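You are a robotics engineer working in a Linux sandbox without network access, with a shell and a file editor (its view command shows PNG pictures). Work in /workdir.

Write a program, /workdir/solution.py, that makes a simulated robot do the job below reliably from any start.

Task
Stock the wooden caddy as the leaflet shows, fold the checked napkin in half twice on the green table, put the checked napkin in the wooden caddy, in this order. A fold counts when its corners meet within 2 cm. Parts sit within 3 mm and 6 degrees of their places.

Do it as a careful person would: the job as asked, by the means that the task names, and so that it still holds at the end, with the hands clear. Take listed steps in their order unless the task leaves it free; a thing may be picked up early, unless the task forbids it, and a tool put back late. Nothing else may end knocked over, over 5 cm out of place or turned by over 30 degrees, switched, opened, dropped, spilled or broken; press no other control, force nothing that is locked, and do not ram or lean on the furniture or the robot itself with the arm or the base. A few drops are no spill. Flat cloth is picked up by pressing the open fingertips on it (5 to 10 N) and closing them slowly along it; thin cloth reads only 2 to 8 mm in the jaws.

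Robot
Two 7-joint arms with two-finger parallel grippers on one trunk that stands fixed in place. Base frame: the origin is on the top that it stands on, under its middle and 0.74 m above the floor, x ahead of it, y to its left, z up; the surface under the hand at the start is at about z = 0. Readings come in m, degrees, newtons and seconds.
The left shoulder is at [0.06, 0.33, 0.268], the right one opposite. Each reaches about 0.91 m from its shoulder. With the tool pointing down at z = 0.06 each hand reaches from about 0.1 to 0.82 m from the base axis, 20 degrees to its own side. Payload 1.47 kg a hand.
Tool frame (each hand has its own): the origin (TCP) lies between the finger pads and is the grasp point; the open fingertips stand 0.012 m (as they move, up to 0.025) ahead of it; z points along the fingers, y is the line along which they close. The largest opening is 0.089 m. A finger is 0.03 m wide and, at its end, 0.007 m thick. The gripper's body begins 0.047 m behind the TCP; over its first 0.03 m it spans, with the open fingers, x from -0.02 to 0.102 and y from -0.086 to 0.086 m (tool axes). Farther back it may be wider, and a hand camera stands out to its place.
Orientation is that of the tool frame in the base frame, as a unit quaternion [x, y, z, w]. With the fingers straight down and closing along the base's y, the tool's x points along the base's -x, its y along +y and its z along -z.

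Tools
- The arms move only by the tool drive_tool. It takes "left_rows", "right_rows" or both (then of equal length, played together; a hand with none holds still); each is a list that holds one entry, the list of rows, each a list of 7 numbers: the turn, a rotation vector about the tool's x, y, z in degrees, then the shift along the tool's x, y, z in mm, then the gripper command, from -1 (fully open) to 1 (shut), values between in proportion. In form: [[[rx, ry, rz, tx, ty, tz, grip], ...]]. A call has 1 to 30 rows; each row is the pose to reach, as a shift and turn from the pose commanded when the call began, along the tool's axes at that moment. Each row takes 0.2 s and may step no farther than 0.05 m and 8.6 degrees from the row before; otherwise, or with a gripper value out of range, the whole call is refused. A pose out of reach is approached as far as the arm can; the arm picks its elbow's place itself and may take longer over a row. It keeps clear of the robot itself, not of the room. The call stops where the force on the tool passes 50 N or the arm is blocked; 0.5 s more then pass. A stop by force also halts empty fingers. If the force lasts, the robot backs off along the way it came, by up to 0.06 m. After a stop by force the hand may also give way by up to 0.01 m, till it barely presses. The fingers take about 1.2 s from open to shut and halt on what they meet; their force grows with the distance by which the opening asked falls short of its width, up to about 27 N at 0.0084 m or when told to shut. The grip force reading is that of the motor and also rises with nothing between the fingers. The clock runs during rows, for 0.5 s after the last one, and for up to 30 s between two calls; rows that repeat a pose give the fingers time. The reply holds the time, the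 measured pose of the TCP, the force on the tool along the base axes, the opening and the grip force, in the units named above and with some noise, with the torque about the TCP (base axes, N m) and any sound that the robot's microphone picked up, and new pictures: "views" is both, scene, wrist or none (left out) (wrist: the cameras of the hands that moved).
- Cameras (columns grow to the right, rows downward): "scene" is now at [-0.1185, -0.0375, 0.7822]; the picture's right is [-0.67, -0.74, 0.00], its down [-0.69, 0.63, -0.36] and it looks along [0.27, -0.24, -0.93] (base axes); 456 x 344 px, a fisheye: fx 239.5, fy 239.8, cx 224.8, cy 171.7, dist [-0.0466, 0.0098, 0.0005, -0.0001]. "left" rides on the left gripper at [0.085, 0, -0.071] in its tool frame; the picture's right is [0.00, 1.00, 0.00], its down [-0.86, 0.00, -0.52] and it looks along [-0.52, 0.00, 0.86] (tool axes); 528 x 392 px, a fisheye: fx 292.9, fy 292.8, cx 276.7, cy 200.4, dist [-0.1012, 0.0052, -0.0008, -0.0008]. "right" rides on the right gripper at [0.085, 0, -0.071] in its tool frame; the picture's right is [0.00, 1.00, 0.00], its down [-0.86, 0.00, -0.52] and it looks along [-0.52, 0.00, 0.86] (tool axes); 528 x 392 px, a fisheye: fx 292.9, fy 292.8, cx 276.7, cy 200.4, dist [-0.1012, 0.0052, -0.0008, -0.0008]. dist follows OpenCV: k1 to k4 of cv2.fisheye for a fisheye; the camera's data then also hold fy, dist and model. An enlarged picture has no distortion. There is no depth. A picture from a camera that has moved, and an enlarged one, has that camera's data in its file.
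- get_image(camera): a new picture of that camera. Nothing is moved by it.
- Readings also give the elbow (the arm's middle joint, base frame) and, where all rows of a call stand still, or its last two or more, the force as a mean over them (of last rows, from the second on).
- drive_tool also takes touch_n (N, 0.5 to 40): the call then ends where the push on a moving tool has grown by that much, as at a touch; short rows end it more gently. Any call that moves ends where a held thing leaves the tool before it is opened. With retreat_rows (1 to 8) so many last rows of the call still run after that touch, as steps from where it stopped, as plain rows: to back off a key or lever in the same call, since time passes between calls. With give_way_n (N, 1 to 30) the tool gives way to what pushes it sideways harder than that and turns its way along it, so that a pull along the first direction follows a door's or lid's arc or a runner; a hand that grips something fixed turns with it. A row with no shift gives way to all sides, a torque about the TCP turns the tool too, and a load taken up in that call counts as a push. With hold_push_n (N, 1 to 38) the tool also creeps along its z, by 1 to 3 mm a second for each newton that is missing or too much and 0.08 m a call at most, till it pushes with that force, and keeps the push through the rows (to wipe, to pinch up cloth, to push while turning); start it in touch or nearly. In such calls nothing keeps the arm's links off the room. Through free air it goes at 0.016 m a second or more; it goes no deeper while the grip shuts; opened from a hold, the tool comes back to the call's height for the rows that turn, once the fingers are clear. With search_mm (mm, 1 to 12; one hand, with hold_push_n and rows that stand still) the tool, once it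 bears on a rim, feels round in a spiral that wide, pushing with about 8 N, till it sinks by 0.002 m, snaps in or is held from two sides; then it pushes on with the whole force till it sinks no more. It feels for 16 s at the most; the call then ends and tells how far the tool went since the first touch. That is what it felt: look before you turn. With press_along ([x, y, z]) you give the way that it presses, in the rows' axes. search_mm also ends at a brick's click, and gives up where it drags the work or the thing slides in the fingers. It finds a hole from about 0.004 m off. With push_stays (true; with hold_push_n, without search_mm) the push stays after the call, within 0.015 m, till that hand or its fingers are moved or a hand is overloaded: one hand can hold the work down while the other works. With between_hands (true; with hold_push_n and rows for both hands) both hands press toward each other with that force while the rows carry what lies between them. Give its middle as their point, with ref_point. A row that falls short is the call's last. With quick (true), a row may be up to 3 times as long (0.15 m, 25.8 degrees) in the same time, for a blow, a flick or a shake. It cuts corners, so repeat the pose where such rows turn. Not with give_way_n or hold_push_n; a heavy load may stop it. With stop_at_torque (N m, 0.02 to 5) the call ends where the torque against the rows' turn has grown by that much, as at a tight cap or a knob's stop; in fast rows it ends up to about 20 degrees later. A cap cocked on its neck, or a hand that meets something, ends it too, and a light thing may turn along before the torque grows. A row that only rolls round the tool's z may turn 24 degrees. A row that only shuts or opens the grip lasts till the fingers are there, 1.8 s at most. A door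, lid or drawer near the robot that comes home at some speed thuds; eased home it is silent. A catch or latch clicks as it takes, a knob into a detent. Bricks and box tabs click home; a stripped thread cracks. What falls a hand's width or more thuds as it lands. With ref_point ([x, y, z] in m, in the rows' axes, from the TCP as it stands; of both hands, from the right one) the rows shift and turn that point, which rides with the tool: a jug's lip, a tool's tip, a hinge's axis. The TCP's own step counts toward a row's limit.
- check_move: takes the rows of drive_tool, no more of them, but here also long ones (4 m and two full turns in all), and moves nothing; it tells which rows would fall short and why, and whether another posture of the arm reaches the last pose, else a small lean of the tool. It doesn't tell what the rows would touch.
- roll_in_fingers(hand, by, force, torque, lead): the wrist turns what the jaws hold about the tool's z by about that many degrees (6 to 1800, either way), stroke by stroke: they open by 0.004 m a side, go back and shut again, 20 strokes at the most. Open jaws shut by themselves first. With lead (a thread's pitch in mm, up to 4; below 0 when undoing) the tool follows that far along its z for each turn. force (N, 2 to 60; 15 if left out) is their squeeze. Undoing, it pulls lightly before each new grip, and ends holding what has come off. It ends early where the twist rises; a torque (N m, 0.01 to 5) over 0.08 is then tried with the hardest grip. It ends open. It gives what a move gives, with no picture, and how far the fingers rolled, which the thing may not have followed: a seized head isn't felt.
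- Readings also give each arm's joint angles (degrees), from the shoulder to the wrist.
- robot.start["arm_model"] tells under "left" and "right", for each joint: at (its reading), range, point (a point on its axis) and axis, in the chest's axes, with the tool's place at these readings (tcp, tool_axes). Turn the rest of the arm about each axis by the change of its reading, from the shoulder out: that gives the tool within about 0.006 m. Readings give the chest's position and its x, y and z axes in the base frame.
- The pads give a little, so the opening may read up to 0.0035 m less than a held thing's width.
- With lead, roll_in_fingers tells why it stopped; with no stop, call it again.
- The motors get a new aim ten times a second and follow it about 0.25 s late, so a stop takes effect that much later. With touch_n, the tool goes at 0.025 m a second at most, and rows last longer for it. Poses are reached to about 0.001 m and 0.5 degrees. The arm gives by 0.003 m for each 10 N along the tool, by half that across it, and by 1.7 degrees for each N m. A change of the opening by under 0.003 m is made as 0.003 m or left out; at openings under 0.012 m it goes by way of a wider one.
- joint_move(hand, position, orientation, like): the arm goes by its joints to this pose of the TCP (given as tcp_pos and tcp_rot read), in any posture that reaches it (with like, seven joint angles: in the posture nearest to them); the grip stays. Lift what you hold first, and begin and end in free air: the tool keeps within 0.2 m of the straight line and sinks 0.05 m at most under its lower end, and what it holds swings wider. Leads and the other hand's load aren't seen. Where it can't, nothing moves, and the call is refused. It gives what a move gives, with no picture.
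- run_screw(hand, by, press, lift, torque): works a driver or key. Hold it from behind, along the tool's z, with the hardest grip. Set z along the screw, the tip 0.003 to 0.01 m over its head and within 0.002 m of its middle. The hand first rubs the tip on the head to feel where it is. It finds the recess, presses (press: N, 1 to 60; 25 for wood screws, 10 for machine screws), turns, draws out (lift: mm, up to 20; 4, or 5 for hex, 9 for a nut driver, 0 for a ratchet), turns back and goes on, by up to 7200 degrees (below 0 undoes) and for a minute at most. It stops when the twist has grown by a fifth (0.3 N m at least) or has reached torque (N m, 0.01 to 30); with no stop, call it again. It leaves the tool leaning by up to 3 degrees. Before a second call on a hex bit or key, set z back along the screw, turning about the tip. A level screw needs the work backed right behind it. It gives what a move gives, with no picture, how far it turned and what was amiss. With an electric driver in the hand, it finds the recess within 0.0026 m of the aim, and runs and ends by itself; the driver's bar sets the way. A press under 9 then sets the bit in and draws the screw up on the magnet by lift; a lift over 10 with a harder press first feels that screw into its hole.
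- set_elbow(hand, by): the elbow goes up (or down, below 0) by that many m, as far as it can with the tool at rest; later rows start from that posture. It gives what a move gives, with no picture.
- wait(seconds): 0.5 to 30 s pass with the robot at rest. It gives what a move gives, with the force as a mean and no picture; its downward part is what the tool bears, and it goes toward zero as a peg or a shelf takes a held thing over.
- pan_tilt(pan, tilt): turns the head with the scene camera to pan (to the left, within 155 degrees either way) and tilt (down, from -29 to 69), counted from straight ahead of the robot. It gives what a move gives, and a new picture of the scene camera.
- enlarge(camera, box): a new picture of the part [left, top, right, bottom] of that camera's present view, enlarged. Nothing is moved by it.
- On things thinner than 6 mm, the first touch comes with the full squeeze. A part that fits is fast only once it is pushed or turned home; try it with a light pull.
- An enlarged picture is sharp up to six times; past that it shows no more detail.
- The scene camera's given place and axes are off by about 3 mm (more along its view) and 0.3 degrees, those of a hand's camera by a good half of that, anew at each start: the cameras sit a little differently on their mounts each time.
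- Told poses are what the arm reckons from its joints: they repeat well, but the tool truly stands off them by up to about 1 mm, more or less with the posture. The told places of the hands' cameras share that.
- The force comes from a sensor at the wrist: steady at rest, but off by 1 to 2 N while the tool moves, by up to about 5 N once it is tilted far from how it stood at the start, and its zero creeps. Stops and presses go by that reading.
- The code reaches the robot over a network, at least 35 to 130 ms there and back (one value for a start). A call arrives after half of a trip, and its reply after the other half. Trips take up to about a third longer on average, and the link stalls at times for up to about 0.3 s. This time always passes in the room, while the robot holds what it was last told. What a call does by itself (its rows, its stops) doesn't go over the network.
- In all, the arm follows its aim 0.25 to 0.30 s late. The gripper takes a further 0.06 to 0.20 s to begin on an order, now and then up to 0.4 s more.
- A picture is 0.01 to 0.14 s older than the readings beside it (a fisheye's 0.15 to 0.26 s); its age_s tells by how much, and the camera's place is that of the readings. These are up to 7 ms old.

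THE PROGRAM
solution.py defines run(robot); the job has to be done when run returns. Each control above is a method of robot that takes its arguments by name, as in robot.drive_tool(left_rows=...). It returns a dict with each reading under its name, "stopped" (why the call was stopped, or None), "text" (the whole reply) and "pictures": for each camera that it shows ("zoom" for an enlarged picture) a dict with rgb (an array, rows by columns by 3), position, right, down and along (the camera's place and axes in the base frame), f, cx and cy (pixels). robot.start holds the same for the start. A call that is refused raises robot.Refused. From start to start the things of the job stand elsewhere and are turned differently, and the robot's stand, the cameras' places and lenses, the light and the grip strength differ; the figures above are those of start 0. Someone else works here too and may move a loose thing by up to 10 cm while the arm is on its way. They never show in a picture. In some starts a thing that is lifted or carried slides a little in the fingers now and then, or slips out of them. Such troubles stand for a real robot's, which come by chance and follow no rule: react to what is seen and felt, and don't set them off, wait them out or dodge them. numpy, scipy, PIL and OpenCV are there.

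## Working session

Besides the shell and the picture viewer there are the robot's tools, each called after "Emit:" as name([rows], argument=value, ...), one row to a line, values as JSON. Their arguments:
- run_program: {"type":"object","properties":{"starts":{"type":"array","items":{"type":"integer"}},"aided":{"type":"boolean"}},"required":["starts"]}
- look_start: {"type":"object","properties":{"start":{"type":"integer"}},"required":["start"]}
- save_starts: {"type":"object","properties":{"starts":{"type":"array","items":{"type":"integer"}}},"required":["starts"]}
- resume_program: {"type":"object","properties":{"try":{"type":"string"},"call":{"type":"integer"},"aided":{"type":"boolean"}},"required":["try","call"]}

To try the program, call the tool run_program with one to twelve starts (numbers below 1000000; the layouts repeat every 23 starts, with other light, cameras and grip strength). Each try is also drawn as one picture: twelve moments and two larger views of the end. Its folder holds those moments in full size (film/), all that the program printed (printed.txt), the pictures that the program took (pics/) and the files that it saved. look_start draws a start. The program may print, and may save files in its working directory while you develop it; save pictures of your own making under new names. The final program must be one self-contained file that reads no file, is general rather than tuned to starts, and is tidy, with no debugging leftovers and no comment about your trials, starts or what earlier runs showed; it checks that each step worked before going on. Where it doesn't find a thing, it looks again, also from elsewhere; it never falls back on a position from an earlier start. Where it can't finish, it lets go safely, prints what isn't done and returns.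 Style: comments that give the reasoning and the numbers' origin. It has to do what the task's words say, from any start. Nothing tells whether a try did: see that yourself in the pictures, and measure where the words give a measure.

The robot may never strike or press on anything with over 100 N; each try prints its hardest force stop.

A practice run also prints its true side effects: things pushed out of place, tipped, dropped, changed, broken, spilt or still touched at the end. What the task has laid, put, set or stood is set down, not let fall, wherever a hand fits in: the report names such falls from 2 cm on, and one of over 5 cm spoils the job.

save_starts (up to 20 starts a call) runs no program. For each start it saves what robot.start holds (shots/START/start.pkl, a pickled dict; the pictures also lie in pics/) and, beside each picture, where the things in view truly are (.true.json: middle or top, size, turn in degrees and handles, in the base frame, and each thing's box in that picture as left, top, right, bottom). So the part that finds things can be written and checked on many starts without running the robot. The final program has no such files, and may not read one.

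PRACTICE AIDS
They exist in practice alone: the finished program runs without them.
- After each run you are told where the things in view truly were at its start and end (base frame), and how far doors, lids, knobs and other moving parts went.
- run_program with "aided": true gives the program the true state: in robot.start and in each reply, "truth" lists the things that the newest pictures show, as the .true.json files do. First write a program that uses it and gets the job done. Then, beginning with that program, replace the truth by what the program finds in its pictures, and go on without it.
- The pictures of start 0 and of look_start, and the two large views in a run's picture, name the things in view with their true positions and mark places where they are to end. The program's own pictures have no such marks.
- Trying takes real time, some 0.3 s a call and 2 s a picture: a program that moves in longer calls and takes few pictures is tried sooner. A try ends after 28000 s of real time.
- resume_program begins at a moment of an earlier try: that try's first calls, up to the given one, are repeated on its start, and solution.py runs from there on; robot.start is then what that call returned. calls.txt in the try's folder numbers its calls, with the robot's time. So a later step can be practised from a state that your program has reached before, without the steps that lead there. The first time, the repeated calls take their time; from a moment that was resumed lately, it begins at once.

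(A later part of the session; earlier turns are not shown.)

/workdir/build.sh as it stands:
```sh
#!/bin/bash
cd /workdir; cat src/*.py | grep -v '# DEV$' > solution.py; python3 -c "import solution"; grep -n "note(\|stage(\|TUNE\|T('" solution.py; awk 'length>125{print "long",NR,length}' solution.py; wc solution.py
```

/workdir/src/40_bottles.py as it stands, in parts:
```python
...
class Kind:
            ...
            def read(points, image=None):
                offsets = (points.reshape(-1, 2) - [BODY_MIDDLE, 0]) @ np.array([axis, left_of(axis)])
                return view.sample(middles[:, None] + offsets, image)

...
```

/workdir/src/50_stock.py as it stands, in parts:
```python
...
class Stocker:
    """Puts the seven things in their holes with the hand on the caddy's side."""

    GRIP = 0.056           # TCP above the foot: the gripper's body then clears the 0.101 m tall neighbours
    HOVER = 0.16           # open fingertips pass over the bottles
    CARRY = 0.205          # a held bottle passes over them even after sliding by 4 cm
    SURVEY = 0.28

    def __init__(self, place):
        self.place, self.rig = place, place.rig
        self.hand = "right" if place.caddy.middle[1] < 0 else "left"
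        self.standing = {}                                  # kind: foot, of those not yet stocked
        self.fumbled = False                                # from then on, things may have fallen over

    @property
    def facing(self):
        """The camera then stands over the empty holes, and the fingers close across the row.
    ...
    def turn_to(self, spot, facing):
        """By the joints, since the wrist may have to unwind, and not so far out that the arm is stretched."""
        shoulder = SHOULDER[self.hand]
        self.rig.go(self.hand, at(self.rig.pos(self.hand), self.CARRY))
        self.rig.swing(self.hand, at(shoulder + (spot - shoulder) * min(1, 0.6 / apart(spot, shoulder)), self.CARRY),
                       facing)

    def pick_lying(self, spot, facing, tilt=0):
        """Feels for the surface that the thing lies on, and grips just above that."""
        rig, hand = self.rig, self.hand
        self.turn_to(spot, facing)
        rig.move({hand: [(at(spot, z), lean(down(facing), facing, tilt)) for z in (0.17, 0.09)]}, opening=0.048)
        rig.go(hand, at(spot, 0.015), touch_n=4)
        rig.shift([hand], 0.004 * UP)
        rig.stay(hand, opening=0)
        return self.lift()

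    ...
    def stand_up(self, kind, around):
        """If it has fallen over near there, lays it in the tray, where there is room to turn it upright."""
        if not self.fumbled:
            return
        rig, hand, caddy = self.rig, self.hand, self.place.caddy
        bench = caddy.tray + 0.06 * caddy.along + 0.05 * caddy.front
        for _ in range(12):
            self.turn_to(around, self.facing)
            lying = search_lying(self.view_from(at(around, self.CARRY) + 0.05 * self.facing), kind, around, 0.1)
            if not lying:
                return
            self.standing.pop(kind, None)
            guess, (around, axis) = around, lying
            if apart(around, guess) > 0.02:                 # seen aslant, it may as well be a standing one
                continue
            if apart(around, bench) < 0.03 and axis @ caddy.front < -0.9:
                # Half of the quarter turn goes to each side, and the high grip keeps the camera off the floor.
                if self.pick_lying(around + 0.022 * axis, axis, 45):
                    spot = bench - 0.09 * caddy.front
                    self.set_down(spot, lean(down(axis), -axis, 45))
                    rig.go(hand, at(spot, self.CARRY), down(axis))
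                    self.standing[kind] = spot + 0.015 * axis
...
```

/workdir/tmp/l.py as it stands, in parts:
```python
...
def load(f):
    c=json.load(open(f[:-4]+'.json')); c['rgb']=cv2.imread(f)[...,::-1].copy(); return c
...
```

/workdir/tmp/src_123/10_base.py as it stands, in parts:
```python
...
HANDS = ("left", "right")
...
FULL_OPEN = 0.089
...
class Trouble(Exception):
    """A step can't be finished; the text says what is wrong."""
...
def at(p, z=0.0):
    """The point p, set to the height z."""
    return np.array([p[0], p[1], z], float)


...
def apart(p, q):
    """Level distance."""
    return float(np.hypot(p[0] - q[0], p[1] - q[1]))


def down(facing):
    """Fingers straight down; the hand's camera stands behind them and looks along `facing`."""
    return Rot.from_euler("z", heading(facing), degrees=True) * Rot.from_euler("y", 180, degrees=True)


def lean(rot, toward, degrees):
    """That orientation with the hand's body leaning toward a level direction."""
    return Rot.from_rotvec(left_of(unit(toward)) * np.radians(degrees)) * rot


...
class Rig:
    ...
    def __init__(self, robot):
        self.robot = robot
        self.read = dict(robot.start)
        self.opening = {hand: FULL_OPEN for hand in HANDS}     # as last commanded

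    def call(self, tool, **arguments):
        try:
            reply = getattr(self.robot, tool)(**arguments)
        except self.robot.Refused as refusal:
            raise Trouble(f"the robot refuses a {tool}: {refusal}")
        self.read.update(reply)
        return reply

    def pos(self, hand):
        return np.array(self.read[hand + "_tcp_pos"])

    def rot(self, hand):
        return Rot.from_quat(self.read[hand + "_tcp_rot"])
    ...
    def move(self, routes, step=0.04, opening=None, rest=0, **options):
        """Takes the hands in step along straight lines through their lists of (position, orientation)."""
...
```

View /workdir/runs/139_start195/film/07_146s.png

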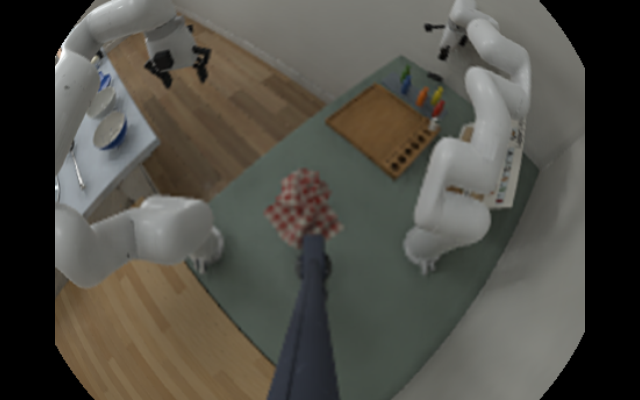

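```bash
cd /workdir && python3 - <<'EOF'
import re
p='src/10_base.py'; s=open(p).read()
s=s.replace('''        self.opening = {hand: FULL_OPEN for hand in HANDS}     # as last commanded
''','''        self.opening = {hand: FULL_OPEN for hand in HANDS}     # as last commanded
        self.overloads = 0
''')
s=s.replace('''        self.read.update(reply)
        return reply
''','''        self.read.update(reply)
        if reply.get("stopped") and "passed its limit" in reply["text"]:
            self.overloads += 1
            if self.overloads > 1:          # once may be chance; after that, trying again would be ramming
                raise Trouble("a hand has run into something that I don't see")
        return reply
''')
open(p,'w').write(s)
p='src/50_stock.py'; s=open(p).read()
s=s.replace('''        rig.move({hand: [(at(spot, z), lean(down(facing), facing, tilt)) for z in (0.17, 0.09)]}, opening=0.048)
''','''        rot = lean(down(facing), facing, tilt)
        if rig.move({hand: [(at(spot, z), rot) for z in (0.17, 0.09)]}, step=0.02, opening=0.048):
            raise Trouble("the hand has no room over a thing that has fallen over")
''')
s=s.replace('''        for _ in range(12):
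            self.turn_to(around, self.facing)
''','''        for _ in range(12):
            if (caddy.tray - around) @ caddy.along > self.ROOM:
                return
            self.turn_to(around, self.facing)
''')
s=s.replace('''    SURVEY = 0.28
''','''    SURVEY = 0.28
    ROOM = 0.32            # from the tray toward the wall behind the board: 0.44 m, less the hand's 0.12 m
''')
s=s.replace('''            if apart(around, guess) > 0.02:                 # seen aslant''','''            if apart(around, guess) > 0.02:                 # seen aslant''')
open(p,'w').write(s)
EOF
cat src/20_view.py src/60_cloth.py src/70_hands.py
```

```text
# ---------------------------------------------------------------------------
# Pictures
# ---------------------------------------------------------------------------
class View:
    """A picture with its camera's place and lens."""

    def __init__(self, picture):
        self.lens = picture
        self.eye = np.array(picture["position"], float)
        self.axes = np.array([picture[key] for key in ("right", "down", "along")], float)
        # Tone = (log red/green, log blue/green, log brightness). Light and colour cast only
        # add to it, so tones are told as differences from the green table's.
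        self.rgb = cv2.GaussianBlur(np.asarray(picture["rgb"], np.float32), (0, 0), 0.7)
        log = np.log(self.rgb + 4)
        self.tone = np.dstack([log[..., 0] - log[..., 1], log[..., 2] - log[..., 1], log.max(2)])
        # The table is the greenest of the dull surfaces and fills over a tenth of any picture.
        tones = cv2.resize(self.tone, None, fx=1 / 6, fy=1 / 6, interpolation=cv2.INTER_AREA).reshape(-1, 3)
        dull = tones[(np.abs(tones[:, :2]).max(1) < 0.3) & (tones[:, 2] > np.log(25))]
        if len(dull):
            self.tone -= np.median(dull[np.argsort(dull[:, 0] + 0.3 * dull[:, 1])[:len(tones) // 8]], 0)

    def pixels(self, points, mount=None):
        """Where points show; mount is a trial error of the camera (shift, turn) in its own axes."""
        seen = (np.asarray(points) - self.eye) @ self.axes.T
        if mount is not None:
            seen = Rot.from_rotvec(mount[3:]).inv().apply(seen - mount[:3])
        x, y, z = np.moveaxis(seen, -1, 0)
        lens = self.lens
        if lens.get("model") == "fisheye":
            radius = np.hypot(x, y) + 1e-9
            angle = np.arctan2(radius, z)
            scale = angle * np.polyval([*lens["dist"][::-1], 1], angle ** 2) / radius
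        else:
            scale = 1 / np.maximum(z, 1e-6)
        return np.stack([lens["cx"] + lens["f"] * x * scale, lens["cy"] + lens.get("fy", lens["f"]) * y * scale], -1)

    def remount(self, mount):
        self.eye = self.eye + mount[:3] @ self.axes
        self.axes = Rot.from_rotvec(mount[3:]).inv().as_matrix() @ self.axes
        return self

    def sample(self, points, image=None):
        """The tones (or that image's values) at those points, NaN outside the picture."""
        image = self.tone if image is None else image
        uv = self.pixels(points).astype(np.float32)
        flat = uv.reshape(-1, 2)
        padded = np.pad(flat, ((0, -len(flat) % 1024), (0, 0))).reshape(-1, 1024, 2)   # remap wants a short side
        values = cv2.remap(image, padded, None, cv2.INTER_LINEAR, borderValue=(np.nan,) * 4)
        return values.reshape(-1, *image.shape[2:])[:len(flat)].reshape(*uv.shape[:-1], *image.shape[2:])


class Grid:
    """Square cells on a level plane; columns run along `axis`, rows to its left."""

    def __init__(self, middle, half, cell, axis=(1.0, 0.0, 0.0)):
        self.cell, self.u = cell, np.array(axis, float)
        self.v = left_of(self.u)
        columns, rows = (np.broadcast_to(half, 2) / cell).astype(int)
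        self.origin = np.asarray(middle) - cell * (columns * self.u + rows * self.v)
        self.points = self.point(np.stack(np.meshgrid(np.arange(2 * columns + 1), np.arange(2 * rows + 1)), -1))

    def point(self, index):
        """Base-frame point of (column, row)."""
        return self.origin + self.cell * np.asarray(index) @ np.array([self.u, self.v])

    def index(self, point):
        return (np.asarray(point) - self.origin) @ np.array([self.u, self.v]).T / self.cell


def across(view, points, tangents):
    """Unit normals of an outline as the camera sees it: square to the line of sight and the outline."""
    return unit(np.cross(tangents, points - view.eye))


def edge_profiles(view, points, normals, reach, contrast):
    """How strong an edge lies at each offset along the normals; `contrast` rates a step in tone.

    The step is taken over 3 pixels, about the blur of these cameras."""
    half = 1.5 * np.linalg.norm(points.mean(0) - view.eye) / view.lens["f"]
    offsets = np.arange(-reach, reach + 1e-9, half / 4)
    line = points[:, None] + offsets[:, None] * normals[:, None]
    inner, outer = (view.sample(line + side * half * normals[:, None]) for side in (-1, 1))
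    return offsets, np.nan_to_num(contrast(outer - inner))


def best_shift(outlines, shifts):
    """Of the trial shifts, the one that lays the outlines (profiles, normals) on the most edges; and its score."""
    scores = np.mean([np.mean([np.interp(shifts @ normal, offsets, row, 0, 0) for normal, row in zip(normals, rows)], 0)
                      for (offsets, rows), normals in outlines], 0)
    return shifts[np.argmax(scores)], scores.max()


def lattice(*steps):
    """All sums of one vector from each of the lists."""
    total = np.zeros((1, 3))
    for vectors in steps:
        total = (total[:, None] + np.asarray(vectors)).reshape(-1, 3)
    return total


def span(axis, reach, count):
    return np.linspace(-reach, reach, count)[:, None] * np.asarray(axis, float)


def level_shifts(reach, count):
    return lattice(span([1, 0, 0], reach, count), span([0, 1, 0], reach, count))


# ---------------------------------------------------------------------------
# The napkin in pictures
# ---------------------------------------------------------------------------
NAPKIN, CHECK = 0.33, 0.0165           # its side and that of one check, measured on it
STRIPES, PLAIN = [(0, 0), (0, 1), (1, 0), (1, 1)], [(2, 2)]


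def shades(view):
    """The picture as 0 for the ground and 2, 3, 4 for white, pink and red checks.

    Redness tells them apart in any shade; wood is as red as pink but yellower."""
    redness, blueness = view.tone[..., 0], view.tone[..., 1]
    cloth = np.clip((blueness + 0.12 * redness + 0.09) / 0.04, 0, 1)
    return (np.interp(redness, [0.06, 0.21, 0.4, 0.72], [0, 2, 3, 4]) * cloth).astype(np.float32)


def largest_outline(grid, mask):
    """Outline of the mask's largest patch, as points; none if it is empty."""
    outlines = cv2.findContours(mask.astype(np.uint8), cv2.RETR_EXTERNAL, cv2.CHAIN_APPROX_NONE)[0]
    return grid.point(max(outlines, key=cv2.contourArea)[:, 0]) if outlines else np.zeros((0, 3))


def napkin_outline(view, grid):
    """The napkin's outline, or None. Even in a heap it is over 0.1 m across, and part of it is red."""
    shade = np.nan_to_num(view.sample(grid.points, shades(view)))
    near_red = cv2.dilate((shade > 3.5).astype(np.uint8), np.ones((int(4 * CHECK / grid.cell),) * 2))
    mask = cv2.medianBlur((shade > 1).astype(np.uint8), 5) & near_red
    outline = largest_outline(grid, mask)
    return outline if len(outline) and cv2.contourArea(outline[:, :2].astype(np.float32)) > 0.01 else None


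class Patch:
    """The smallest rectangle round an outline; its `size` counts along `roughly` first, then across."""

    def __init__(self, outline, roughly):
        points = outline[:, :2].astype(np.float32)
        self.along = way(heading(roughly) + (cv2.minAreaRect(points)[2] - heading(roughly) + 45) % 90 - 45)
        axes = np.array([self.along, left_of(self.along)])
        low, high = (outline @ axes.T).min(0), (outline @ axes.T).max(0)
        self.outline, self.middle, self.size = outline, (low + high) / 2 @ axes, high - low
        self.filled = cv2.contourArea(points) / self.size.prod()

    def reach(self, point, toward, band=0.02):
        """How far the outline lies from a point in that direction, as the mean over a band."""
        offsets = self.outline - point
        far = offsets[np.abs(offsets @ left_of(toward)) < band] @ toward
        return np.median(far[far > far.mean()]) if len(far) > 10 else np.nan


def table_edge(view, napkin):
    """A point on the table's edge beyond the napkin, and the way out there."""
    grid = Grid(at(napkin), 0.5, 0.004)
    tones = view.sample(grid.points)
    green = (np.abs(np.nan_to_num(tones[..., :2], nan=1)).max(-1) < 0.07).astype(np.uint8)
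    outline = largest_outline(grid, cv2.medianBlur(green, 7))
    best, edge = 40, None                                   # at least 40 cells of straight edge
    for out in map(way, heading(napkin) + np.arange(-80, 80, 0.5)):
        far = outline @ out
        points = outline[far > far.max() - 0.008]
        # The picture's own border is no edge: there has to be floor in sight beyond it.
        points = points[view.sample(points + 0.04 * out)[:, 2] > -1.5]
        if len(points) > best:
            best, edge = len(points), points
    if edge is None:
        return None
    out = left_of(np.linalg.svd(edge - edge.mean(0), full_matrices=False)[2][0])
    return edge.mean(0), out * np.sign(out @ edge.mean(0))


class Corner:
    """A corner of the napkin: the cloth lies between the hems `first` and `second`, which is to its left.

    stripes tells for each hem whether a red stripe runs along it. With an even number of
    checks a side, opposite hems differ in that."""

    def __init__(self, point, first, stripes, misfit):
        self.point, self.first, self.second = point, first, left_of(first)
        self.stripes, self.misfit = stripes, misfit

    def inside(self, by):
        return self.point + by * (self.first + self.second)


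def search_corners(view, around, reach, turns, checks, cell, stripes=STRIPES, rim=0.009):
    """Lays the pattern of a flat corner, so many checks long and with a rim of ground, on the picture.

    Returns the places where it fits best, the best first. With stripes=PLAIN only the outline counts."""
    ceiling = 2 if stripes == PLAIN else 4
    shade = np.minimum(shades(view), ceiling)
    margin = int(rim / cell)
    ticks = cell * np.arange(-margin, int(checks * CHECK / cell))
    x, y = np.meshgrid(ticks, ticks)
    patterns = [cv2.blur(np.where((x < 0) | (y < 0), 0, 2 + (y // CHECK + first) % 2 + (x // CHECK + second) % 2)
                         .clip(0, ceiling).astype(np.float32), (3, 3)) for first, second in stripes]
    found = []
    for first in map(way, turns):
        grid = Grid(around + ticks.mean() * (first + left_of(first)), reach + np.ptp(ticks) / 2 + cell, cell, first)
        image = np.nan_to_num(view.sample(grid.points, shade), nan=2)
        for kind, pattern in zip(stripes, patterns):
            misfit = cv2.matchTemplate(image, pattern, cv2.TM_SQDIFF) / pattern.size
            lowest = (misfit == cv2.erode(misfit, np.ones((15, 15)))) & (misfit <= max(0.5, misfit.min()))
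            found += [Corner(grid.point([column + margin - 0.5, row + margin - 0.5]), first, kind, misfit[row, column])
                      for row, column in np.argwhere(lowest)]
    corners = []
    for corner in sorted(found, key=lambda each: each.misfit):
        if all(apart(corner.point, other.point) > 0.03 for other in corners):
            corners.append(corner)
    return corners


def measure_corner(view, point, first, reach, checks=3, turn=24, **options):
    """The corner near that point and direction: first roughly, then finely."""
    turns = heading(first) + np.arange(-turn, turn + 1, 4)
    rough = search_corners(view, point, reach, turns, checks, 0.0015, **options)[0]
    options["stripes"] = [rough.stripes]
    turns = heading(rough.first) + np.arange(-3, 4)
    return search_corners(view, rough.point, 0.003, turns, checks, 0.0006, **options)[0]


def corner_between(view, point, hems, reach, checks=3, turn=12, **options):
    """Like measure_corner, for two hems in any order, each as (direction, whether it is red or None)."""
    (first, first_red), (_, second_red) = hems if left_of(hems[0][0]) @ hems[1][0] > 0 else hems[::-1]
    stripes = PLAIN if first_red is None else [(first_red, second_red)]
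    return measure_corner(view, at(point, 0.003), first, reach, checks, turn, stripes=stripes, **options)


def cloth_share(view, points):
    """The share of the points that show cloth."""
    return np.mean(view.sample(points, shades(view)) > 1)


def find_tray(view, caddy):
    """The caddy as its wooden outline shows it near its last place, or None. The holes are full by then."""
    grid = Grid(at(caddy.tray, BLOCK_TOP), 0.3, 0.002)
    wood = cv2.medianBlur((np.nan_to_num(woodness(view.sample(grid.points))) > 0.4).astype(np.uint8), 5)
    count, labels = cv2.connectedComponents(wood)
    near = np.linalg.norm(grid.points - grid.points.mean((0, 1)), axis=-1) < 0.1       # the floor is wooden too
    outline = largest_outline(grid, labels == 1 + np.argmax(np.bincount(labels[near], minlength=count + 1)[1:]))
    if len(outline) < 100:
        return None
    patch = Patch(outline, caddy.along)
    note('wood', patch)  # DEV
    if abs(patch.size[0] - TRAY_SIZE[0] - 2 * WALL) > 0.025:
        return None
    front = -left_of(patch.along)
    return Caddy(patch.middle + (patch.size[1] / 2 - WALL - TRAY_SIZE[1] / 2 - TRAY_FROM_ROW) * front, patch.along)


class ClothHands:
    """The ways in which the hands take hold of cloth, carry it and let it go."""

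    BITE = 0.04            # cloth gathered in a pinch; much less springs out from between the pads
    PLEAT_LOSS = 0.008     # of the bite, what doesn't come to lie beyond the fingertips when it is let out
    NARROW = 0.013         # the fingers make smaller openings only by way of wider ones
    ONE_LAYER = 0.0028     # a pleat of one layer reads 1.6 to 2.5 mm in the jaws, an empty grip 0

    def __init__(self, place):
        self.place, self.rig = place, place.rig
        self.grips = {}                                     # hand: (fingertips from the carried point, orientation)

    def tips(self, routes, **options):
        """Takes the fingertips through lists of (point, orientation)."""
        stopped = self.rig.move({hand: [by_tip(*pose) for pose in route] for hand, route in routes.items()}, **options)
        if stopped or any(np.linalg.norm(self.rig.tip(hand) - route[-1][0]) > 0.015 for hand, route in routes.items()):
            raise Trouble(stopped or "a hand doesn't reach its place")

    def look_at(self, hand, spot, facing, height=0.07):
        """A view from nearly straight above the spot, with the fingers out of the way."""
        self.tips({hand: [(at(spot, height) + 0.01 * facing, down(facing))]}, rest=2, opening=0.08)
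        return self.place.look(hand)

    def holds(self, hand):
        return 0.0009 < self.rig.width(hand) < 0.02

    def pinch(self, hems, bite=BITE, layers=1, push=8):
        """Gathers all the layers at {hand: (point of a hem, facing, way out there)} and lifts them off the table.

        The outer finger starts on the bare table and sweeps the cloth against the inner one, which
        stands higher by the cloth's thickness. If either bears no load, a layer slips under it;
        so the hand leans till the push acts midway between them. Hands close in the given order."""
        rig, wide = self.rig, bite + 0.006
        rise = dict.fromkeys(hems, 0.0009 + 0.0004 * layers)

        def rot(hand, opening):
            _, facing, out = hems[hand]
            return lean(down(facing), out, min(12, np.degrees(rise[hand] / (opening + 0.009))))

        self.tips({hand: [(at(point + (wide / 2 - bite) * out, z), rot(hand, wide)) for z in (0.06, 0.025, 0.009)]
                   for hand, (point, _, out) in hems.items()}, opening=wide, rest=2)
        free = {hand: (rig.force(hand), rig.torque(hand)) for hand in hems}
        log = {hand: [] for hand in hems}  # DEV
        for count in (8, 4, 4, 4, 4, 4):
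            rig.play({hand: [(*by_tip(rig.tip(hand), rot(hand, wide)), wide)] * count for hand in hems},
                     hold_push_n=push)
            even = True
            for hand, (_, _, out) in hems.items():
                force, torque = rig.force(hand) - free[hand][0], rig.torque(hand) - free[hand][1]
                outward = -(torque @ left_of(out) + TIP * force @ out) / max(force[2], 4)
                log[hand] += [outward, 0]  # DEV
                if abs(outward) > 0.2 * wide:
                    rise[hand] -= 0.03 * outward            # 1 mm of rise shifts the push by about 30 mm
                    even = False
            if even:
                break
        paths, waiting = {}, 0
        for hand, (_, _, out) in hems.items():
            tip, give = rig.tip(hand), rig.rot(hand) * rot(hand, wide).inv()
            rows = [(*by_tip(tip - (wide - opening) / 2 * out, give * rot(hand, opening)), opening)
                    for opening in np.linspace(wide, self.NARROW, int(wide / 0.0045))]
            paths[hand] = rows[:1] * waiting + rows[1:] + [(*rows[-1][:2], 0)] * 2
            waiting = len(paths[hand]) + 1
        rig.play(paths, hold_push_n=push)
        self.tips({hand: [(at(rig.tip(hand), 0.01), down(facing))] for hand, (_, facing, _) in hems.items()})
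        for hand in hems: note('pinch', hand, rig.width(hand), log[hand], rise[hand])  # DEV

    def rub(self, hand, spot, facing, by):
        """Drags the cloth by that much under the fingertips, which press with 3 N."""
        rig = self.rig
        self.tips({hand: [(at(spot, z), down(facing)) for z in (0.05, 0.02, 0.008)]}, opening=self.NARROW)
        rig.stay(hand, 7, hold_push_n=3)
        rig.shift([hand], by, step=0.008, hold_push_n=3)
        rig.shift([hand], 0.05 * UP)

    def carry(self, route, turn=Rot.identity(), step=0.025, **options):
        """Takes the grips, as one body, through a list of points; a list of turns goes with it row by row."""
        turns = [turn] * len(route) if isinstance(turn, Rot) else turn
        self.tips({hand: [(point + each.apply(offset), each * rot) for point, each in zip(route, turns)]
                   for hand, (offset, rot) in self.grips.items()}, step=step, **options)
        if not all(map(self.holds, self.grips)):
            raise Trouble("the napkin has slipped out of the fingers")

    def let_out(self, hands, lead, bite=BITE):
        """Opens with the inner fingers standing still, which lets the pleats out the way they came."""
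        rig, wide = self.rig, bite + 0.01
        rig.play({hand: [(rig.pos(hand) + opening / 2 * lead, rig.rot(hand), opening)
                         for opening in [*np.linspace(self.NARROW, wide, 5), wide, wide]] for hand in hands})
        self.grips = {hand: grip for hand, grip in self.grips.items() if hand not in hands}
        self.rig.shift(hands, 0.06 * UP)
```

```bash
cd /workdir && cat src/80_fold.py
```

```text
class Folder(ClothHands):
    """Spreads the napkin, folds it twice and lays it in the caddy's tray.

    It works in a lane beside the caddy that runs `out` to the table's edge; `side` is to the left of that."""

    LET_OUT = ClothHands.BITE - ClothHands.PLEAT_LOSS
    DROP = NAPKIN - LET_OUT                 # how far the napkin hangs from the fingertips
    HANDS_APART = 0.131                     # back to back, their wrists may touch from 0.127 m on
    INSET = 0.025                           # of a pinch from the corner; from nearer, the corner curls when let go
    STRIP_INSET = 0.022                     # at the strip's open side; a corner that the pads cover slides up them

    def __init__(self, place):
        super().__init__(place)
        self.near, self.far = HANDS[::-1] if place.caddy.middle[1] < 0 else HANDS       # to the caddy
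        edge, self.out = self.find_edge()
        self.side = left_of(self.out)
        self.lead = SIDE[self.near] * self.side                                         # toward the caddy
        # The lane's middle at the edge. Hanging cloth billows, so it keeps 27 mm from the caddy's wall.
        self.brink = (edge @ self.out) * self.out + (
            place.caddy.tray @ self.lead - TRAY_SIZE[0] / 2 - WALL - 0.027 - NAPKIN / 2) * self.lead
        self.way_back = None                                # the points through which to lay what hangs back down

    def find_napkin(self):
        """The napkin's outline, and the head's view that shows it."""
        self.place.park()
        for pose in self.place.HEAD_POSES:
            view = self.place.look_with_head(*pose)
            outline = napkin_outline(view, Grid([0.35, 0, 0.005], (0.55, 0.8), 0.003))
            if outline is not None:
                return outline, view
        raise Trouble("I can't find the napkin")

    def find_edge(self):
        """A point on the table's edge beyond the napkin, and the way out there."""
        outline, whole = self.find_napkin()
        for view in chain([whole], (self.place.look_with_head(*pose) for pose in self.place.HEAD_POSES)):
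            edge = table_edge(view, outline.mean(0))
            if edge:
                return edge
        raise Trouble("I can't see the table's edge")

    def survey(self, around, z=0.004):
        """The rectangle round the folded napkin, from the near hand right above it."""
        for _ in range(4):
            view = self.look_at(self.near, around, -self.out, 0.17)
            outline = napkin_outline(view, Grid(at(around, z), 0.3, 0.001))
            if outline is None:
                around = self.find_napkin()[0].mean(0)
                continue
            patch = Patch(outline, self.lead)
            if apart(patch.middle, around) < 0.025:         # else the picture may cut it off
                note('patch', patch)  # DEV
                return patch
            around = patch.middle
        raise Trouble("I can't see the whole napkin from above")

    def find_corners(self):
        """The flat corners that the head sees, the plainest first."""
        outline, whole = self.find_napkin()
        pixels = whole.pixels(outline)
        box = np.clip([pixels.min(0) - 20, pixels.max(0) + 20], 0, whole.tone.shape[1::-1]).astype(int)
        view = View(self.rig.call("enlarge", camera="scene", box=box.ravel().tolist())["pictures"]["zoom"])
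        return search_corners(view, at(outline.min(0) + outline.max(0), 0.004) / 2, 0.7 * np.ptp(outline, axis=0).max(),
                              range(0, 360, 6), 2, 0.002)

    @staticmethod
    def hems(hand, corner):
        """Directions from a corner that the hand is to take: along the hem to be held, and along the side."""
        return (corner.first, corner.second)[::SIDE[hand]]

    def facing(self, hand, corner):
        """Along the held hem, from the right hand to the left."""
        return -SIDE[hand] * self.hems(hand, corner)[0]

    def choose_pair(self, corners):
        """Two corners {hand: corner} at the ends of one hem, which the stripes tell, with room for both hands."""
        def suits(hand, corner):
            return abs(self.rig.wrist_angle(hand, corner.point, self.facing(hand, corner))) < 165

        pairs = [(left.misfit + right.misfit, left, right) for left in corners for right in corners
                 if left.stripes == (right.stripes[1], 1 - right.stripes[0]) and left.point[1] - right.point[1] > 0.18
                 and suits("left", left) and suits("right", right)]
        return dict(zip(HANDS, min(pairs, key=lambda pair: pair[0])[1:])) if pairs else None

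    def approach(self, hand, corner):
        """Comes from in front with the elbow turned outward: folded up tight, it would stick out behind."""
        ahead = unit(at(corner.point - SHOULDER[hand] + [0.2, 0, 0]))
        with suppress(Trouble):                             # close to the other hand, only straight moves are allowed
            self.rig.swing(hand, at(corner.point + 0.1 * ahead, 0.17), self.facing(hand, corner),
                           30 * (hand == self.near))

    def inspect(self, hand, corner):
        """The corner as measured from close by, and whether its pattern shows it flat as far in as the fingers go."""
        view = self.look_at(hand, corner.inside(CHECK), self.facing(hand, corner))
        corner = measure_corner(view, corner.point, corner.first, 0.02, 2, stripes=[corner.stripes])
        wider = measure_corner(view, corner.point, corner.first, 0.003, 4, 4, stripes=[corner.stripes])
        note('corner', hand, corner.point, corner.misfit, wider.point, wider.misfit)  # DEV
        if corner.misfit > 0.8:
            raise Trouble("the napkin's corner isn't where I saw it")
        return (wider, True) if wider.misfit < 0.5 else (corner, False)

    def smooth(self, hand, corner, spot, by):
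        """Drags the cloth at a spot near the corner, unless the hand would have no room where the corner goes."""
        keep_off = [(SHOULDER[hand], 0.19), (MAST, 0.12)] + [(self.place.caddy.hole(n), 0.11) for n in range(HOLES)]
        if any(apart(corner.point + by, point) < room for point, room in keep_off):
            return False
        self.rub(hand, spot, self.facing(hand, corner), by)
        corner.point = corner.point + by
        return True

    def draw_out(self, hand, corner):
        """Draws the corner away from the rest, a bite's length at a time, till no pleat crosses it."""
        for drags_left in (2, 1, 0):
            corner, flat = self.inspect(hand, corner)
            if flat or not drags_left or not self.smooth(hand, corner, corner.inside(CHECK),
                                                         -self.BITE * self.hems(hand, corner)[1]):
                return corner, flat

    def snagged(self, hand, corner):
        """Whether the cloth stands up behind the inner finger; it should slope down from the pinch and hide the table.

        Only the right hand's camera stands outside the side hem, where that shows."""
        along, inward = self.hems(hand, corner)
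        behind = lattice([self.rig.tip(hand) - self.INSET * along + 0.022 * inward],
                         span(along, 0.003, 3), span(inward, 0.012, 25))
        note('snag', '%.2f' % cloth_share(self.place.look(hand), behind)) if hand == "right" else 0  # DEV
        return hand == "right" and cloth_share(self.place.look(hand), behind) < 0.4

    def take_corner(self, hand, corner, spread):
        """Drawing out raises a ridge toward the corner, which can snag; spreading the side hem smooths it."""
        for tries_left in (2, 1, 0):
            if spread:
                along, inward = self.hems(hand, corner)
                self.smooth(hand, corner, corner.point + 0.012 * along + 0.065 * inward, -0.012 * along)
            corner, _ = self.inspect(hand, corner)
            along, inward = self.hems(hand, corner)
            self.pinch({hand: (corner.point + self.INSET * along, self.facing(hand, corner), -inward)})
            self.rig.shift([hand], 0.012 * UP, rest=1)
            doubled = self.rig.width(hand) > self.ONE_LAYER
            spread = self.holds(hand) and tries_left and self.snagged(hand, corner)
            if self.holds(hand) and not doubled and not spread:
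                return
            self.let_out([hand], -inward)
            if doubled:
                corner, spread = self.draw_out(hand, corner)
        raise Trouble("I can't pinch a single corner of the napkin")

    def stretch(self):
        """Draws the held hem taut, to about 1 N; returns its length between the hands."""
        rig = self.rig

        def pull():
            return (rig.force("right") - rig.force("left")) @ self.side / 2

        slack = pull()
        while pull() - slack < 0.75 and apart(rig.pos("left"), rig.pos("right")) < NAPKIN + 0.01:
            rig.move({hand: [(rig.pos(hand) + 0.004 * SIDE[hand] * self.side, rig.rot(hand))] for hand in HANDS})
        width = apart(rig.pos("left"), rig.pos("right")) - 0.002 * (pull() - slack)   # the arms give 2 mm a newton
        self.grips = {hand: (SIDE[hand] * width / 2 * self.side, down(self.side)) for hand in HANDS}
        note('width', width)  # DEV
        return width

    def hang_up(self, width):
        """Lifts the held corners and brings them over the lane, that far apart."""
        rig, routes = self.rig, {}
        self.grips = {hand: (SIDE[hand] * width / 2 * self.side, down(self.side)) for hand in HANDS}
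        # Heaped near the edge and with its hem drawn out, it can be taken up again.
        self.way_back = self.lane([(-0.06, self.DROP + 0.03), (-0.06, self.DROP - 0.08), (0, 0.15), (-0.06, 0.08),
                                   (-0.11, 0.035), (-0.17, 0.03)])
        for hand in HANDS:
            tip, turn = rig.tip(hand), heading(rig.facing(hand))
            goal = self.brink - 0.075 * self.out + self.grips[hand][0]
            routes[hand] = [(at(tip + part * (goal - tip), z),
                             down(way(turn + min(1, 1.6 * part) * wrap(heading(self.side) - turn))))
                            for part, z in ((0.15, 0.12), (0.35, 0.25), (1, 0.36))]
        self.tips(routes, step=0.03)

    def lane(self, way_points):
        """Points over the lane's middle, from (distance beyond the table's edge, height)."""
        return [at(self.brink + far * self.out, z) for far, z in way_points]

    def take_hem(self):
        """Ends with the napkin hanging from a taut hem."""
        corners = self.choose_pair(self.find_corners())
        if not corners:
            raise Trouble("I can't see two corners of one hem")
        flat = {}
        for hand in (self.near, self.far):
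            self.approach(hand, corners[hand])
            corners[hand], flat[hand] = self.draw_out(hand, corners[hand])
        for hand in (self.far, self.near):
            self.take_corner(hand, corners[hand], spread=flat[hand])
        self.red_hem = corners["left"].stripes[0]
        self.red_side = {"left": corners["left"].stripes[1], "right": corners["right"].stripes[0]}
        self.hang_up(0.24)
        if abs(self.stretch() - (NAPKIN - 2 * self.INSET + 0.006)) > 0.015:      # stretched by 6 mm
            raise Trouble("the hands don't hold the two ends of one hem")

    def lay_half(self):
        """Lays the hanging napkin's lower half on the table; returns its corners, seen to lie flat."""
        drop = self.DROP
        # Hung beyond the table's edge and drawn in over it, the cloth is brushed free of folds.
        comb = [(0.025, drop + 0.045), (0.025, drop - 0.065), (-0.045, drop - 0.08), (-0.175, 0.145), (-0.285, 0.10)]
        for brushing in (comb, []):
            self.carry(self.lane(brushing + [(-0.27, 0.25), (-0.28, drop + 0.03)]), rest=5)
            # Set down at a shallow angle, its hem trails rather than tucks under. It is drawn on till
            # the spine lies just inside the edge; then the hands come back to look.
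            self.carry(self.lane([(-0.26, drop + 0.005), (-0.15, drop - 0.035), (-0.04, 0.17), (0.065, 0.10),
                                  (-0.02, 0.125)]), rest=2)
            free, flat = {}, True
            for hand in HANDS:
                due = self.brink - 0.19 * self.out + SIDE[hand] * NAPKIN / 2 * self.side
                free[hand] = corner_between(self.place.look(hand), due, [(-SIDE[hand] * self.side, 1 - self.red_hem),
                                                                         (self.out, self.red_side[hand])], 0.03)
                note('free', hand, free[hand].point, free[hand].misfit, free[hand].stripes, mm(free[hand].point - due))  # DEV
                flat &= free[hand].misfit < 0.65 and abs((free[hand].point - due) @ self.out) < 0.014
            stage('laid')  # DEV
            if TUNE.get('force', 0): flat = False; TUNE['force'] -= 1  # DEV
            if flat:
                return {hand: at(corner.point) for hand, corner in free.items()}
            self.carry(self.lane([(-0.08, 0.22), (-0.12, drop + 0.045)]))
        raise Trouble("the napkin doesn't hang flat from the fingers")

    def bring_over(self, point, ahead, turn):
        """Ends a fold. Let go from 3 cm, the pleat opens in the air; from lower it jams, standing on its edge."""
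        self.carry([at(point - short * ahead, z) for short, z in ((0.07, 0.09), (0.025, 0.045), (0, 0.03))],
                   turn, 0.02, rest=1)
        self.let_out(HANDS, ahead)

    def fold_once(self):
        """Brings the held hem over onto the free one; returns the middle of the strip."""
        self.take_hem()
        free = self.lay_half()
        hem = free["left"] - free["right"]
        turn = Rot.from_euler("z", heading(hem) - heading(self.side), degrees=True)
        middle, out = free["right"] + hem / 2, turn.apply(self.out)
        # Set back by 5 mm at the end to be pinched next, the top layer leaves the lower one to the outer fingers.
        self.bring_over(middle + self.LET_OUT * out + 0.005 * self.lead, -out, turn)
        stage('fold1')  # DEV
        return middle + NAPKIN / 4 * out

    def end_corners(self, guesses, inward, back, reach):
        """The outline's corners at an end of the strip, which points `back`."""
        corners = {}
        for hand, guess in guesses.items():
            corner = corner_between(self.place.look(hand), guess, [(inward[hand], None), (-back, None)], reach, 2)
            note('end', hand, corner.point, corner.misfit, mm(corner.point - guess))  # DEV
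            if corner.misfit > 0.55:                        # a straight edge would give 0.67
                raise Trouble("the end of the strip isn't where it should be")
            corners[hand] = at(corner.point)
        return corners

    def take_end(self, ends, inward, back):
        """Both hands pinch both layers at the strip's end; returns where its corners were."""
        rig, near, far = self.rig, self.near, self.far
        for _ in range(3):
            self.tips({hand: [(at(ends[hand] - 0.02 * back + 0.01 * inward[hand], 0.07), down(inward[hand]))]
                       for hand in HANDS}, rest=2, opening=0.08)
            ends = self.end_corners(ends, inward, back, 0.02)
            # A rounded end of the spine makes the strip seem narrower than it is.
            ends[far] = ends[far] + max(0, NAPKIN / 2 - 0.005 - (ends[far] - ends[near]) @ inward[near]) * inward[near]
            spare = (ends[far] - ends[near]) @ inward[near] - self.HANDS_APART
            # The spine is clamped first. Else the lower layer slides sideways round it instead of rising.
            insets = {far: min(CHECK, spare - self.STRIP_INSET), near: self.STRIP_INSET}
            self.pinch({hand: (ends[hand] + inset * inward[hand], inward[hand], back)
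                        for hand, inset in insets.items()}, layers=2)
            rig.shift(HANDS, 0.02 * UP, rest=1)
            # A layer that has stayed on the table sticks out beyond the outer finger.
            beyond = at(ends[near] - 0.012 * back + 0.015 * inward[near], 0.002) + level_shifts(0.004, 5)
            left_over = cloth_share(self.place.look(near), beyond)
            note('over', '%.2f' % left_over); stage('pinched2')  # DEV
            # Two pleats read 3 to 6 mm. From 8 mm on the cloth is wedged crosswise, and a layer will drop out.
            if left_over < 0.15 and self.ONE_LAYER < rig.width(near) < 0.008 and self.holds(far):
                return ends
            self.let_out(HANDS, back)
            stage('again')  # DEV
        raise Trouble("I can't pinch both layers at the end of the strip")

    def lay_end(self, ends, inward, back):
        """Hangs the strip up and trails its lower half onto the table, the other way up.

        Returns the corners of that end, and by how much its lower layer sticks out at the open side."""
        rig, near, drop, out = self.rig, self.near, self.DROP, inward[self.near]
        middle = at(rig.tip("left") + rig.tip("right")) / 2
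        self.grips = {hand: (at(rig.tip(hand) - middle), down(inward[hand])) for hand in HANDS}
        due = {hand: ends[hand] - 0.118 * back for hand in HANDS}       # that far the way below drags it

        def along(way_points):
            return [at(middle - ahead * back, z) for ahead, z in way_points]

        self.way_back = along([(0.345, drop + 0.045), (0.335, drop), (0.24, drop - 0.04), (0.14, 0.16), (0.06, 0.07),
                               (0.02, 0.03)])
        self.carry(along([(0.015, 0.05), (0.04, 0.2)]))
        # The layers settle a little better each time that they hang.
        for allowed in (0.006, 0.008, 0.01, 0.012, 0.014):
            self.carry(along([(0, drop + 0.03)]), rest=5)
            stage('hung')  # DEV
            self.carry(along([(0.02, drop + 0.005), (0.14, drop - 0.035), (0.25, 0.17), (0.345, 0.10), (0.26, 0.125)]),
                       rest=2)
            free = self.end_corners(due, inward, back, 0.035)
            view = self.place.look(near)
            # Only its pattern shows the top layer's corner, which lies somewhere inside the outline's.
            top = corner_between(view, free[near] + 0.01 * (out - back),
                                 [(-back, 1 - self.red_hem), (out, self.red_side[near])], 0.014, 4, 8, rim=0)
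            free[near] = at(top.point)
            beside = lattice([top.point - 0.03 * back - 0.02 * out], span(back, 0.01, 5), span(out, 0.02, 81))
            stray = 0.04 * cloth_share(view, beside)
            note('top', near, top.point, top.misfit, at(due[near] - top.point)); note('stray', '%.1f' % (stray * 1000)); stage('laid2')  # DEV
            if stray < allowed and top.misfit < 0.55 and max(apart(free[hand], due[hand]) for hand in HANDS) < 0.03:
                return free, stray
            self.carry(along([(0.2, 0.2), (0.1, drop + 0.03)]))
            rig.raise_elbows()
        raise Trouble("the strip doesn't lie flat")

    def survey_strip(self, around):
        """Clears the hands from the first fold and measures it."""
        rig, near, far = self.rig, self.near, self.far
        raised = {hand: (at(rig.tip(hand), max(0.14, rig.tip(hand)[2])), rig.rot(hand)) for hand in HANDS}
        self.tips({far: [raised[far], (at(around + 0.26 * self.out - 0.06 * self.lead, 0.17), down(-self.lead))],
                   near: [raised[near], (at(around, 0.17), down(-self.out))]})
        rig.swing(far, at(around + 0.24 * self.out - 0.1 * self.lead, 0.2), -self.out)
        return self.survey(around)

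    def fold_again(self, strip):
        """Like the first fold, from the strip's far end; returns the middle of the packet."""
        rig, near, far = self.rig, self.near, self.far
        back = -strip.along
        out = left_of(back) * np.sign(left_of(back) @ self.out)
        inward = {near: out, far: -out}                     # back to back, the hands' bodies have room
        ends = {hand: strip.middle + NAPKIN / 2 * back - strip.size[1] / 2 * inward[hand] for hand in HANDS}
        rig.swing(near, at(ends[near] - 0.08 * back + 0.02 * out, 0.2), out, 30)
        ends = self.take_end(ends, inward, back)
        free, stray = self.lay_end(ends, inward, back)
        turn = Rot.from_euler("z", heading(free[far] - free[near]) - heading(ends[far] - ends[near]), degrees=True)
        ahead, out = turn.apply(back), turn.apply(out)
        # The held corners land 17 mm beside the fingertips and 39 mm ahead; they go midway between the two below.
        tip = free[near] + (0.017 - stray / 2) * out - 0.039 * ahead
        self.bring_over(tip - turn.apply(self.grips[near][0]), ahead, turn)
        stage('fold2')  # DEV
        self.tips({far: [(at(rig.tip(far) + 0.15 * out, 0.17), down(-out))]})
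        around = (free[near] + free[far]) / 2 - NAPKIN / 4 * ahead
        rig.go(near, at(rig.pos(near), 0.22))
        rig.swing(near, at(around, 0.2), -self.out)
        return around

    def put_down(self):
        """Trails what hangs from the hands back onto the lane, the way up that it was, and lets go."""
        rig = self.rig
        if len(self.grips) == 2:
            for point in [at((rig.tip("left") + rig.tip("right")) / 2, self.DROP + 0.045)] + self.way_back:
                with suppress(Trouble):                     # whatever goes wrong, the way leads on down to the table
                    rig.raise_elbows()
                    self.carry([point])
            self.let_out(HANDS, unit(at(self.way_back[-1] - self.way_back[0])))
        self.grips = {}
        rig.play({hand: [(rig.pos(hand), rig.rot(hand), 0.05)] * 4 for hand in HANDS})
        self.place.park()

    def open_out(self, around):
        """Undoes the first fold. Fingers that both stand on the strip gather its top layer alone."""
        rig, out = self.rig, self.out
        rig.swing(self.near, at(around, 0.22), -out)
        strip = self.survey(around)
        for hand in (self.near, self.far):
            along = -SIDE[hand] * self.side
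            corner = strip.outline[np.argmin(strip.outline @ (0.5 * along + out))]
            rig.swing(hand, at(corner + 0.1 * out, 0.19), self.side, 30 * (hand == self.near))
            for depth in (0.03, 0.02, 0.04):
                view = self.look_at(hand, corner + CHECK * (along + out), self.side)
                corner = corner_between(view, corner, [(along, None), (out, None)], 0.02, 2).point
                self.pinch({hand: (corner + 0.03 * along + depth * out, self.side, -out)})
                stage('opening')  # DEV
                if self.holds(hand) and rig.width(hand) < self.ONE_LAYER:
                    break
                rig.shift([hand], 0.02 * UP)
                self.let_out([hand], -out)
            else:
                raise Trouble("I can't open the napkin out again")
        self.hang_up(0.24)
        self.stretch()
        self.put_down()
        stage('opened')  # DEV

    def fold(self):
        """Folds twice, going back a step where one goes wrong; returns the middle of the packet."""
        middle, askew = None, False
        for attempts_left in reversed(range(5)):
            try:
                if askew:
                    self.open_out(middle)
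                    middle, askew = None, False
                if middle is None:
                    middle = self.fold_once()
                strip = self.survey_strip(middle)
                # Layers that miss each other by 2 cm make the outline that much longer, or half as much wider.
                # The spine's loop stands up at the ends, which adds 1 cm to the length in the picture.
                askew = np.any(np.abs(strip.size - [NAPKIN + 0.01, NAPKIN / 2]) > [0.02, 0.01]) or strip.filled < 0.87
                if askew:
                    raise Trouble("the corners of the first fold don't meet")
                return self.fold_again(strip)
            except Trouble as trouble:
                note('AFRESH', trouble)  # DEV
                if not attempts_left:
                    raise
                self.put_down()

    def look_at_tray(self):
        """A view of the caddy from above, which also tells where it stands now."""
        place = self.place
        for aside in (0, 0.08, -0.08):
            view = self.look_at(self.near, place.caddy.tray + aside * place.caddy.along, -self.out, 0.2)
            caddy = find_tray(view, place.caddy)
            if caddy:
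                note('tray', mm(caddy.tray - place.caddy.tray), '%.1f' % (heading(caddy.along) - heading(place.caddy.along)))  # DEV
                place.caddy = caddy
                return view
        raise Trouble("I can't see the caddy's tray")

    def take_packet(self, around):
        """Pinches its crease, which encloses all its layers; returns the way out there, and the bite."""
        hand = self.near
        # Toward the closed side, the spine keeps the sheets from sliding on each other.
        # Under 55 mm of bite the inner layers stay out of the pleat; from 70 mm on it wedges and rumples.
        for aside, bite in ((0.03, 0.062), (0.04, 0.07), (0.045, 0.07), (0.035, 0.07)):
            packet = self.survey(around, 0.006)
            if packet.size.max() > NAPKIN / 2 + 0.035:
                raise Trouble("the napkin has come unfolded")
            around, lead = packet.middle, packet.along
            facing = left_of(lead) * -np.sign(left_of(lead) @ self.out)
            spot = around - aside * facing
            self.pinch({hand: (spot + packet.reach(spot, lead) * lead, facing, lead)}, bite, 4)
            self.place.look(hand); stage('pinched')  # DEV
            if self.rig.width(hand) > self.ONE_LAYER:
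                # Trailed, it swings a third of the way into line behind the pinch.
                self.grips = {hand: (-2 / 3 * aside * facing, down(facing))}
                return lead, bite
            self.rig.shift([hand], 0.02 * UP)
            self.let_out([hand], lead, bite)
            stage('again2')  # DEV
        raise Trouble("I can't pinch all the layers of the folded napkin")

    def stow(self, around):
        """Trails the packet over the caddy's wall into the tray."""
        place, hand = self.place, self.near
        self.look_at_tray()
        lead, bite = self.take_packet(around)
        self.rig.shift([hand], 0.01 * lead + 0.04 * UP, step=0.025)
        # The pleat, let out, brings the packet's middle onto the tray's.
        into = place.caddy.along * np.sign(place.caddy.along @ lead)
        end = place.caddy.tray + (NAPKIN / 4 - bite + self.PLEAT_LOSS) * into
        turn = Rot.from_euler("z", heading(into) - heading(lead), degrees=True)
        over_wall = (0.235, 0.075), (0.145, 0.075), (0.06, 0.05), (0, 0.02)
        self.carry([at(end - short * into, z) for short, z in over_wall], turn, 0.02, rest=2)
        self.let_out([hand], into, bite)
        stage('tray')  # DEV
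        view, caddy = self.look_at_tray(), place.caddy
        outline = napkin_outline(view, Grid(at(caddy.tray, 0.012), 0.25, 0.001))
        note('room', mm(outline.mean(0) - caddy.tray), np.round(1000 * (np.array(TRAY_SIZE) / 2 - np.abs((outline - caddy.tray) @ np.array([caddy.along, caddy.front]).T).max(0))), Patch(outline, into).size.round(3))  # DEV
        if outline is None or np.any(np.abs((outline - caddy.tray) @ np.array([caddy.along, caddy.front]).T)
                                     > np.array(TRAY_SIZE) / 2 + WALL):
            raise Trouble("the napkin doesn't lie within the tray")
        if Patch(outline, into).size.max() > NAPKIN / 2 + 0.035:
            raise Trouble("the napkin has come unfolded")
```

```bash
cd /workdir && python3 - <<'EOF'
import pickle,glob,os
for f in sorted(glob.glob('runs/*/text.pkl')):
    r=f.split('/')[1]
    if int(r.split('_')[0])<90: continue
    T=pickle.load(open(f,'rb'))
    n=[i+1 for i,t in enumerate(T) if 'passed its limit' in t[3]]
    if n: print(r,len(n),n[:6])
EOF
./build.sh; awk 'length>120{print "long",NR,length}' solution.py
```

```text
099_start114 1 [172]
139_start195 23 [94, 95, 106, 118, 119, 130]
 1606 10373 85887 solution.py
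```

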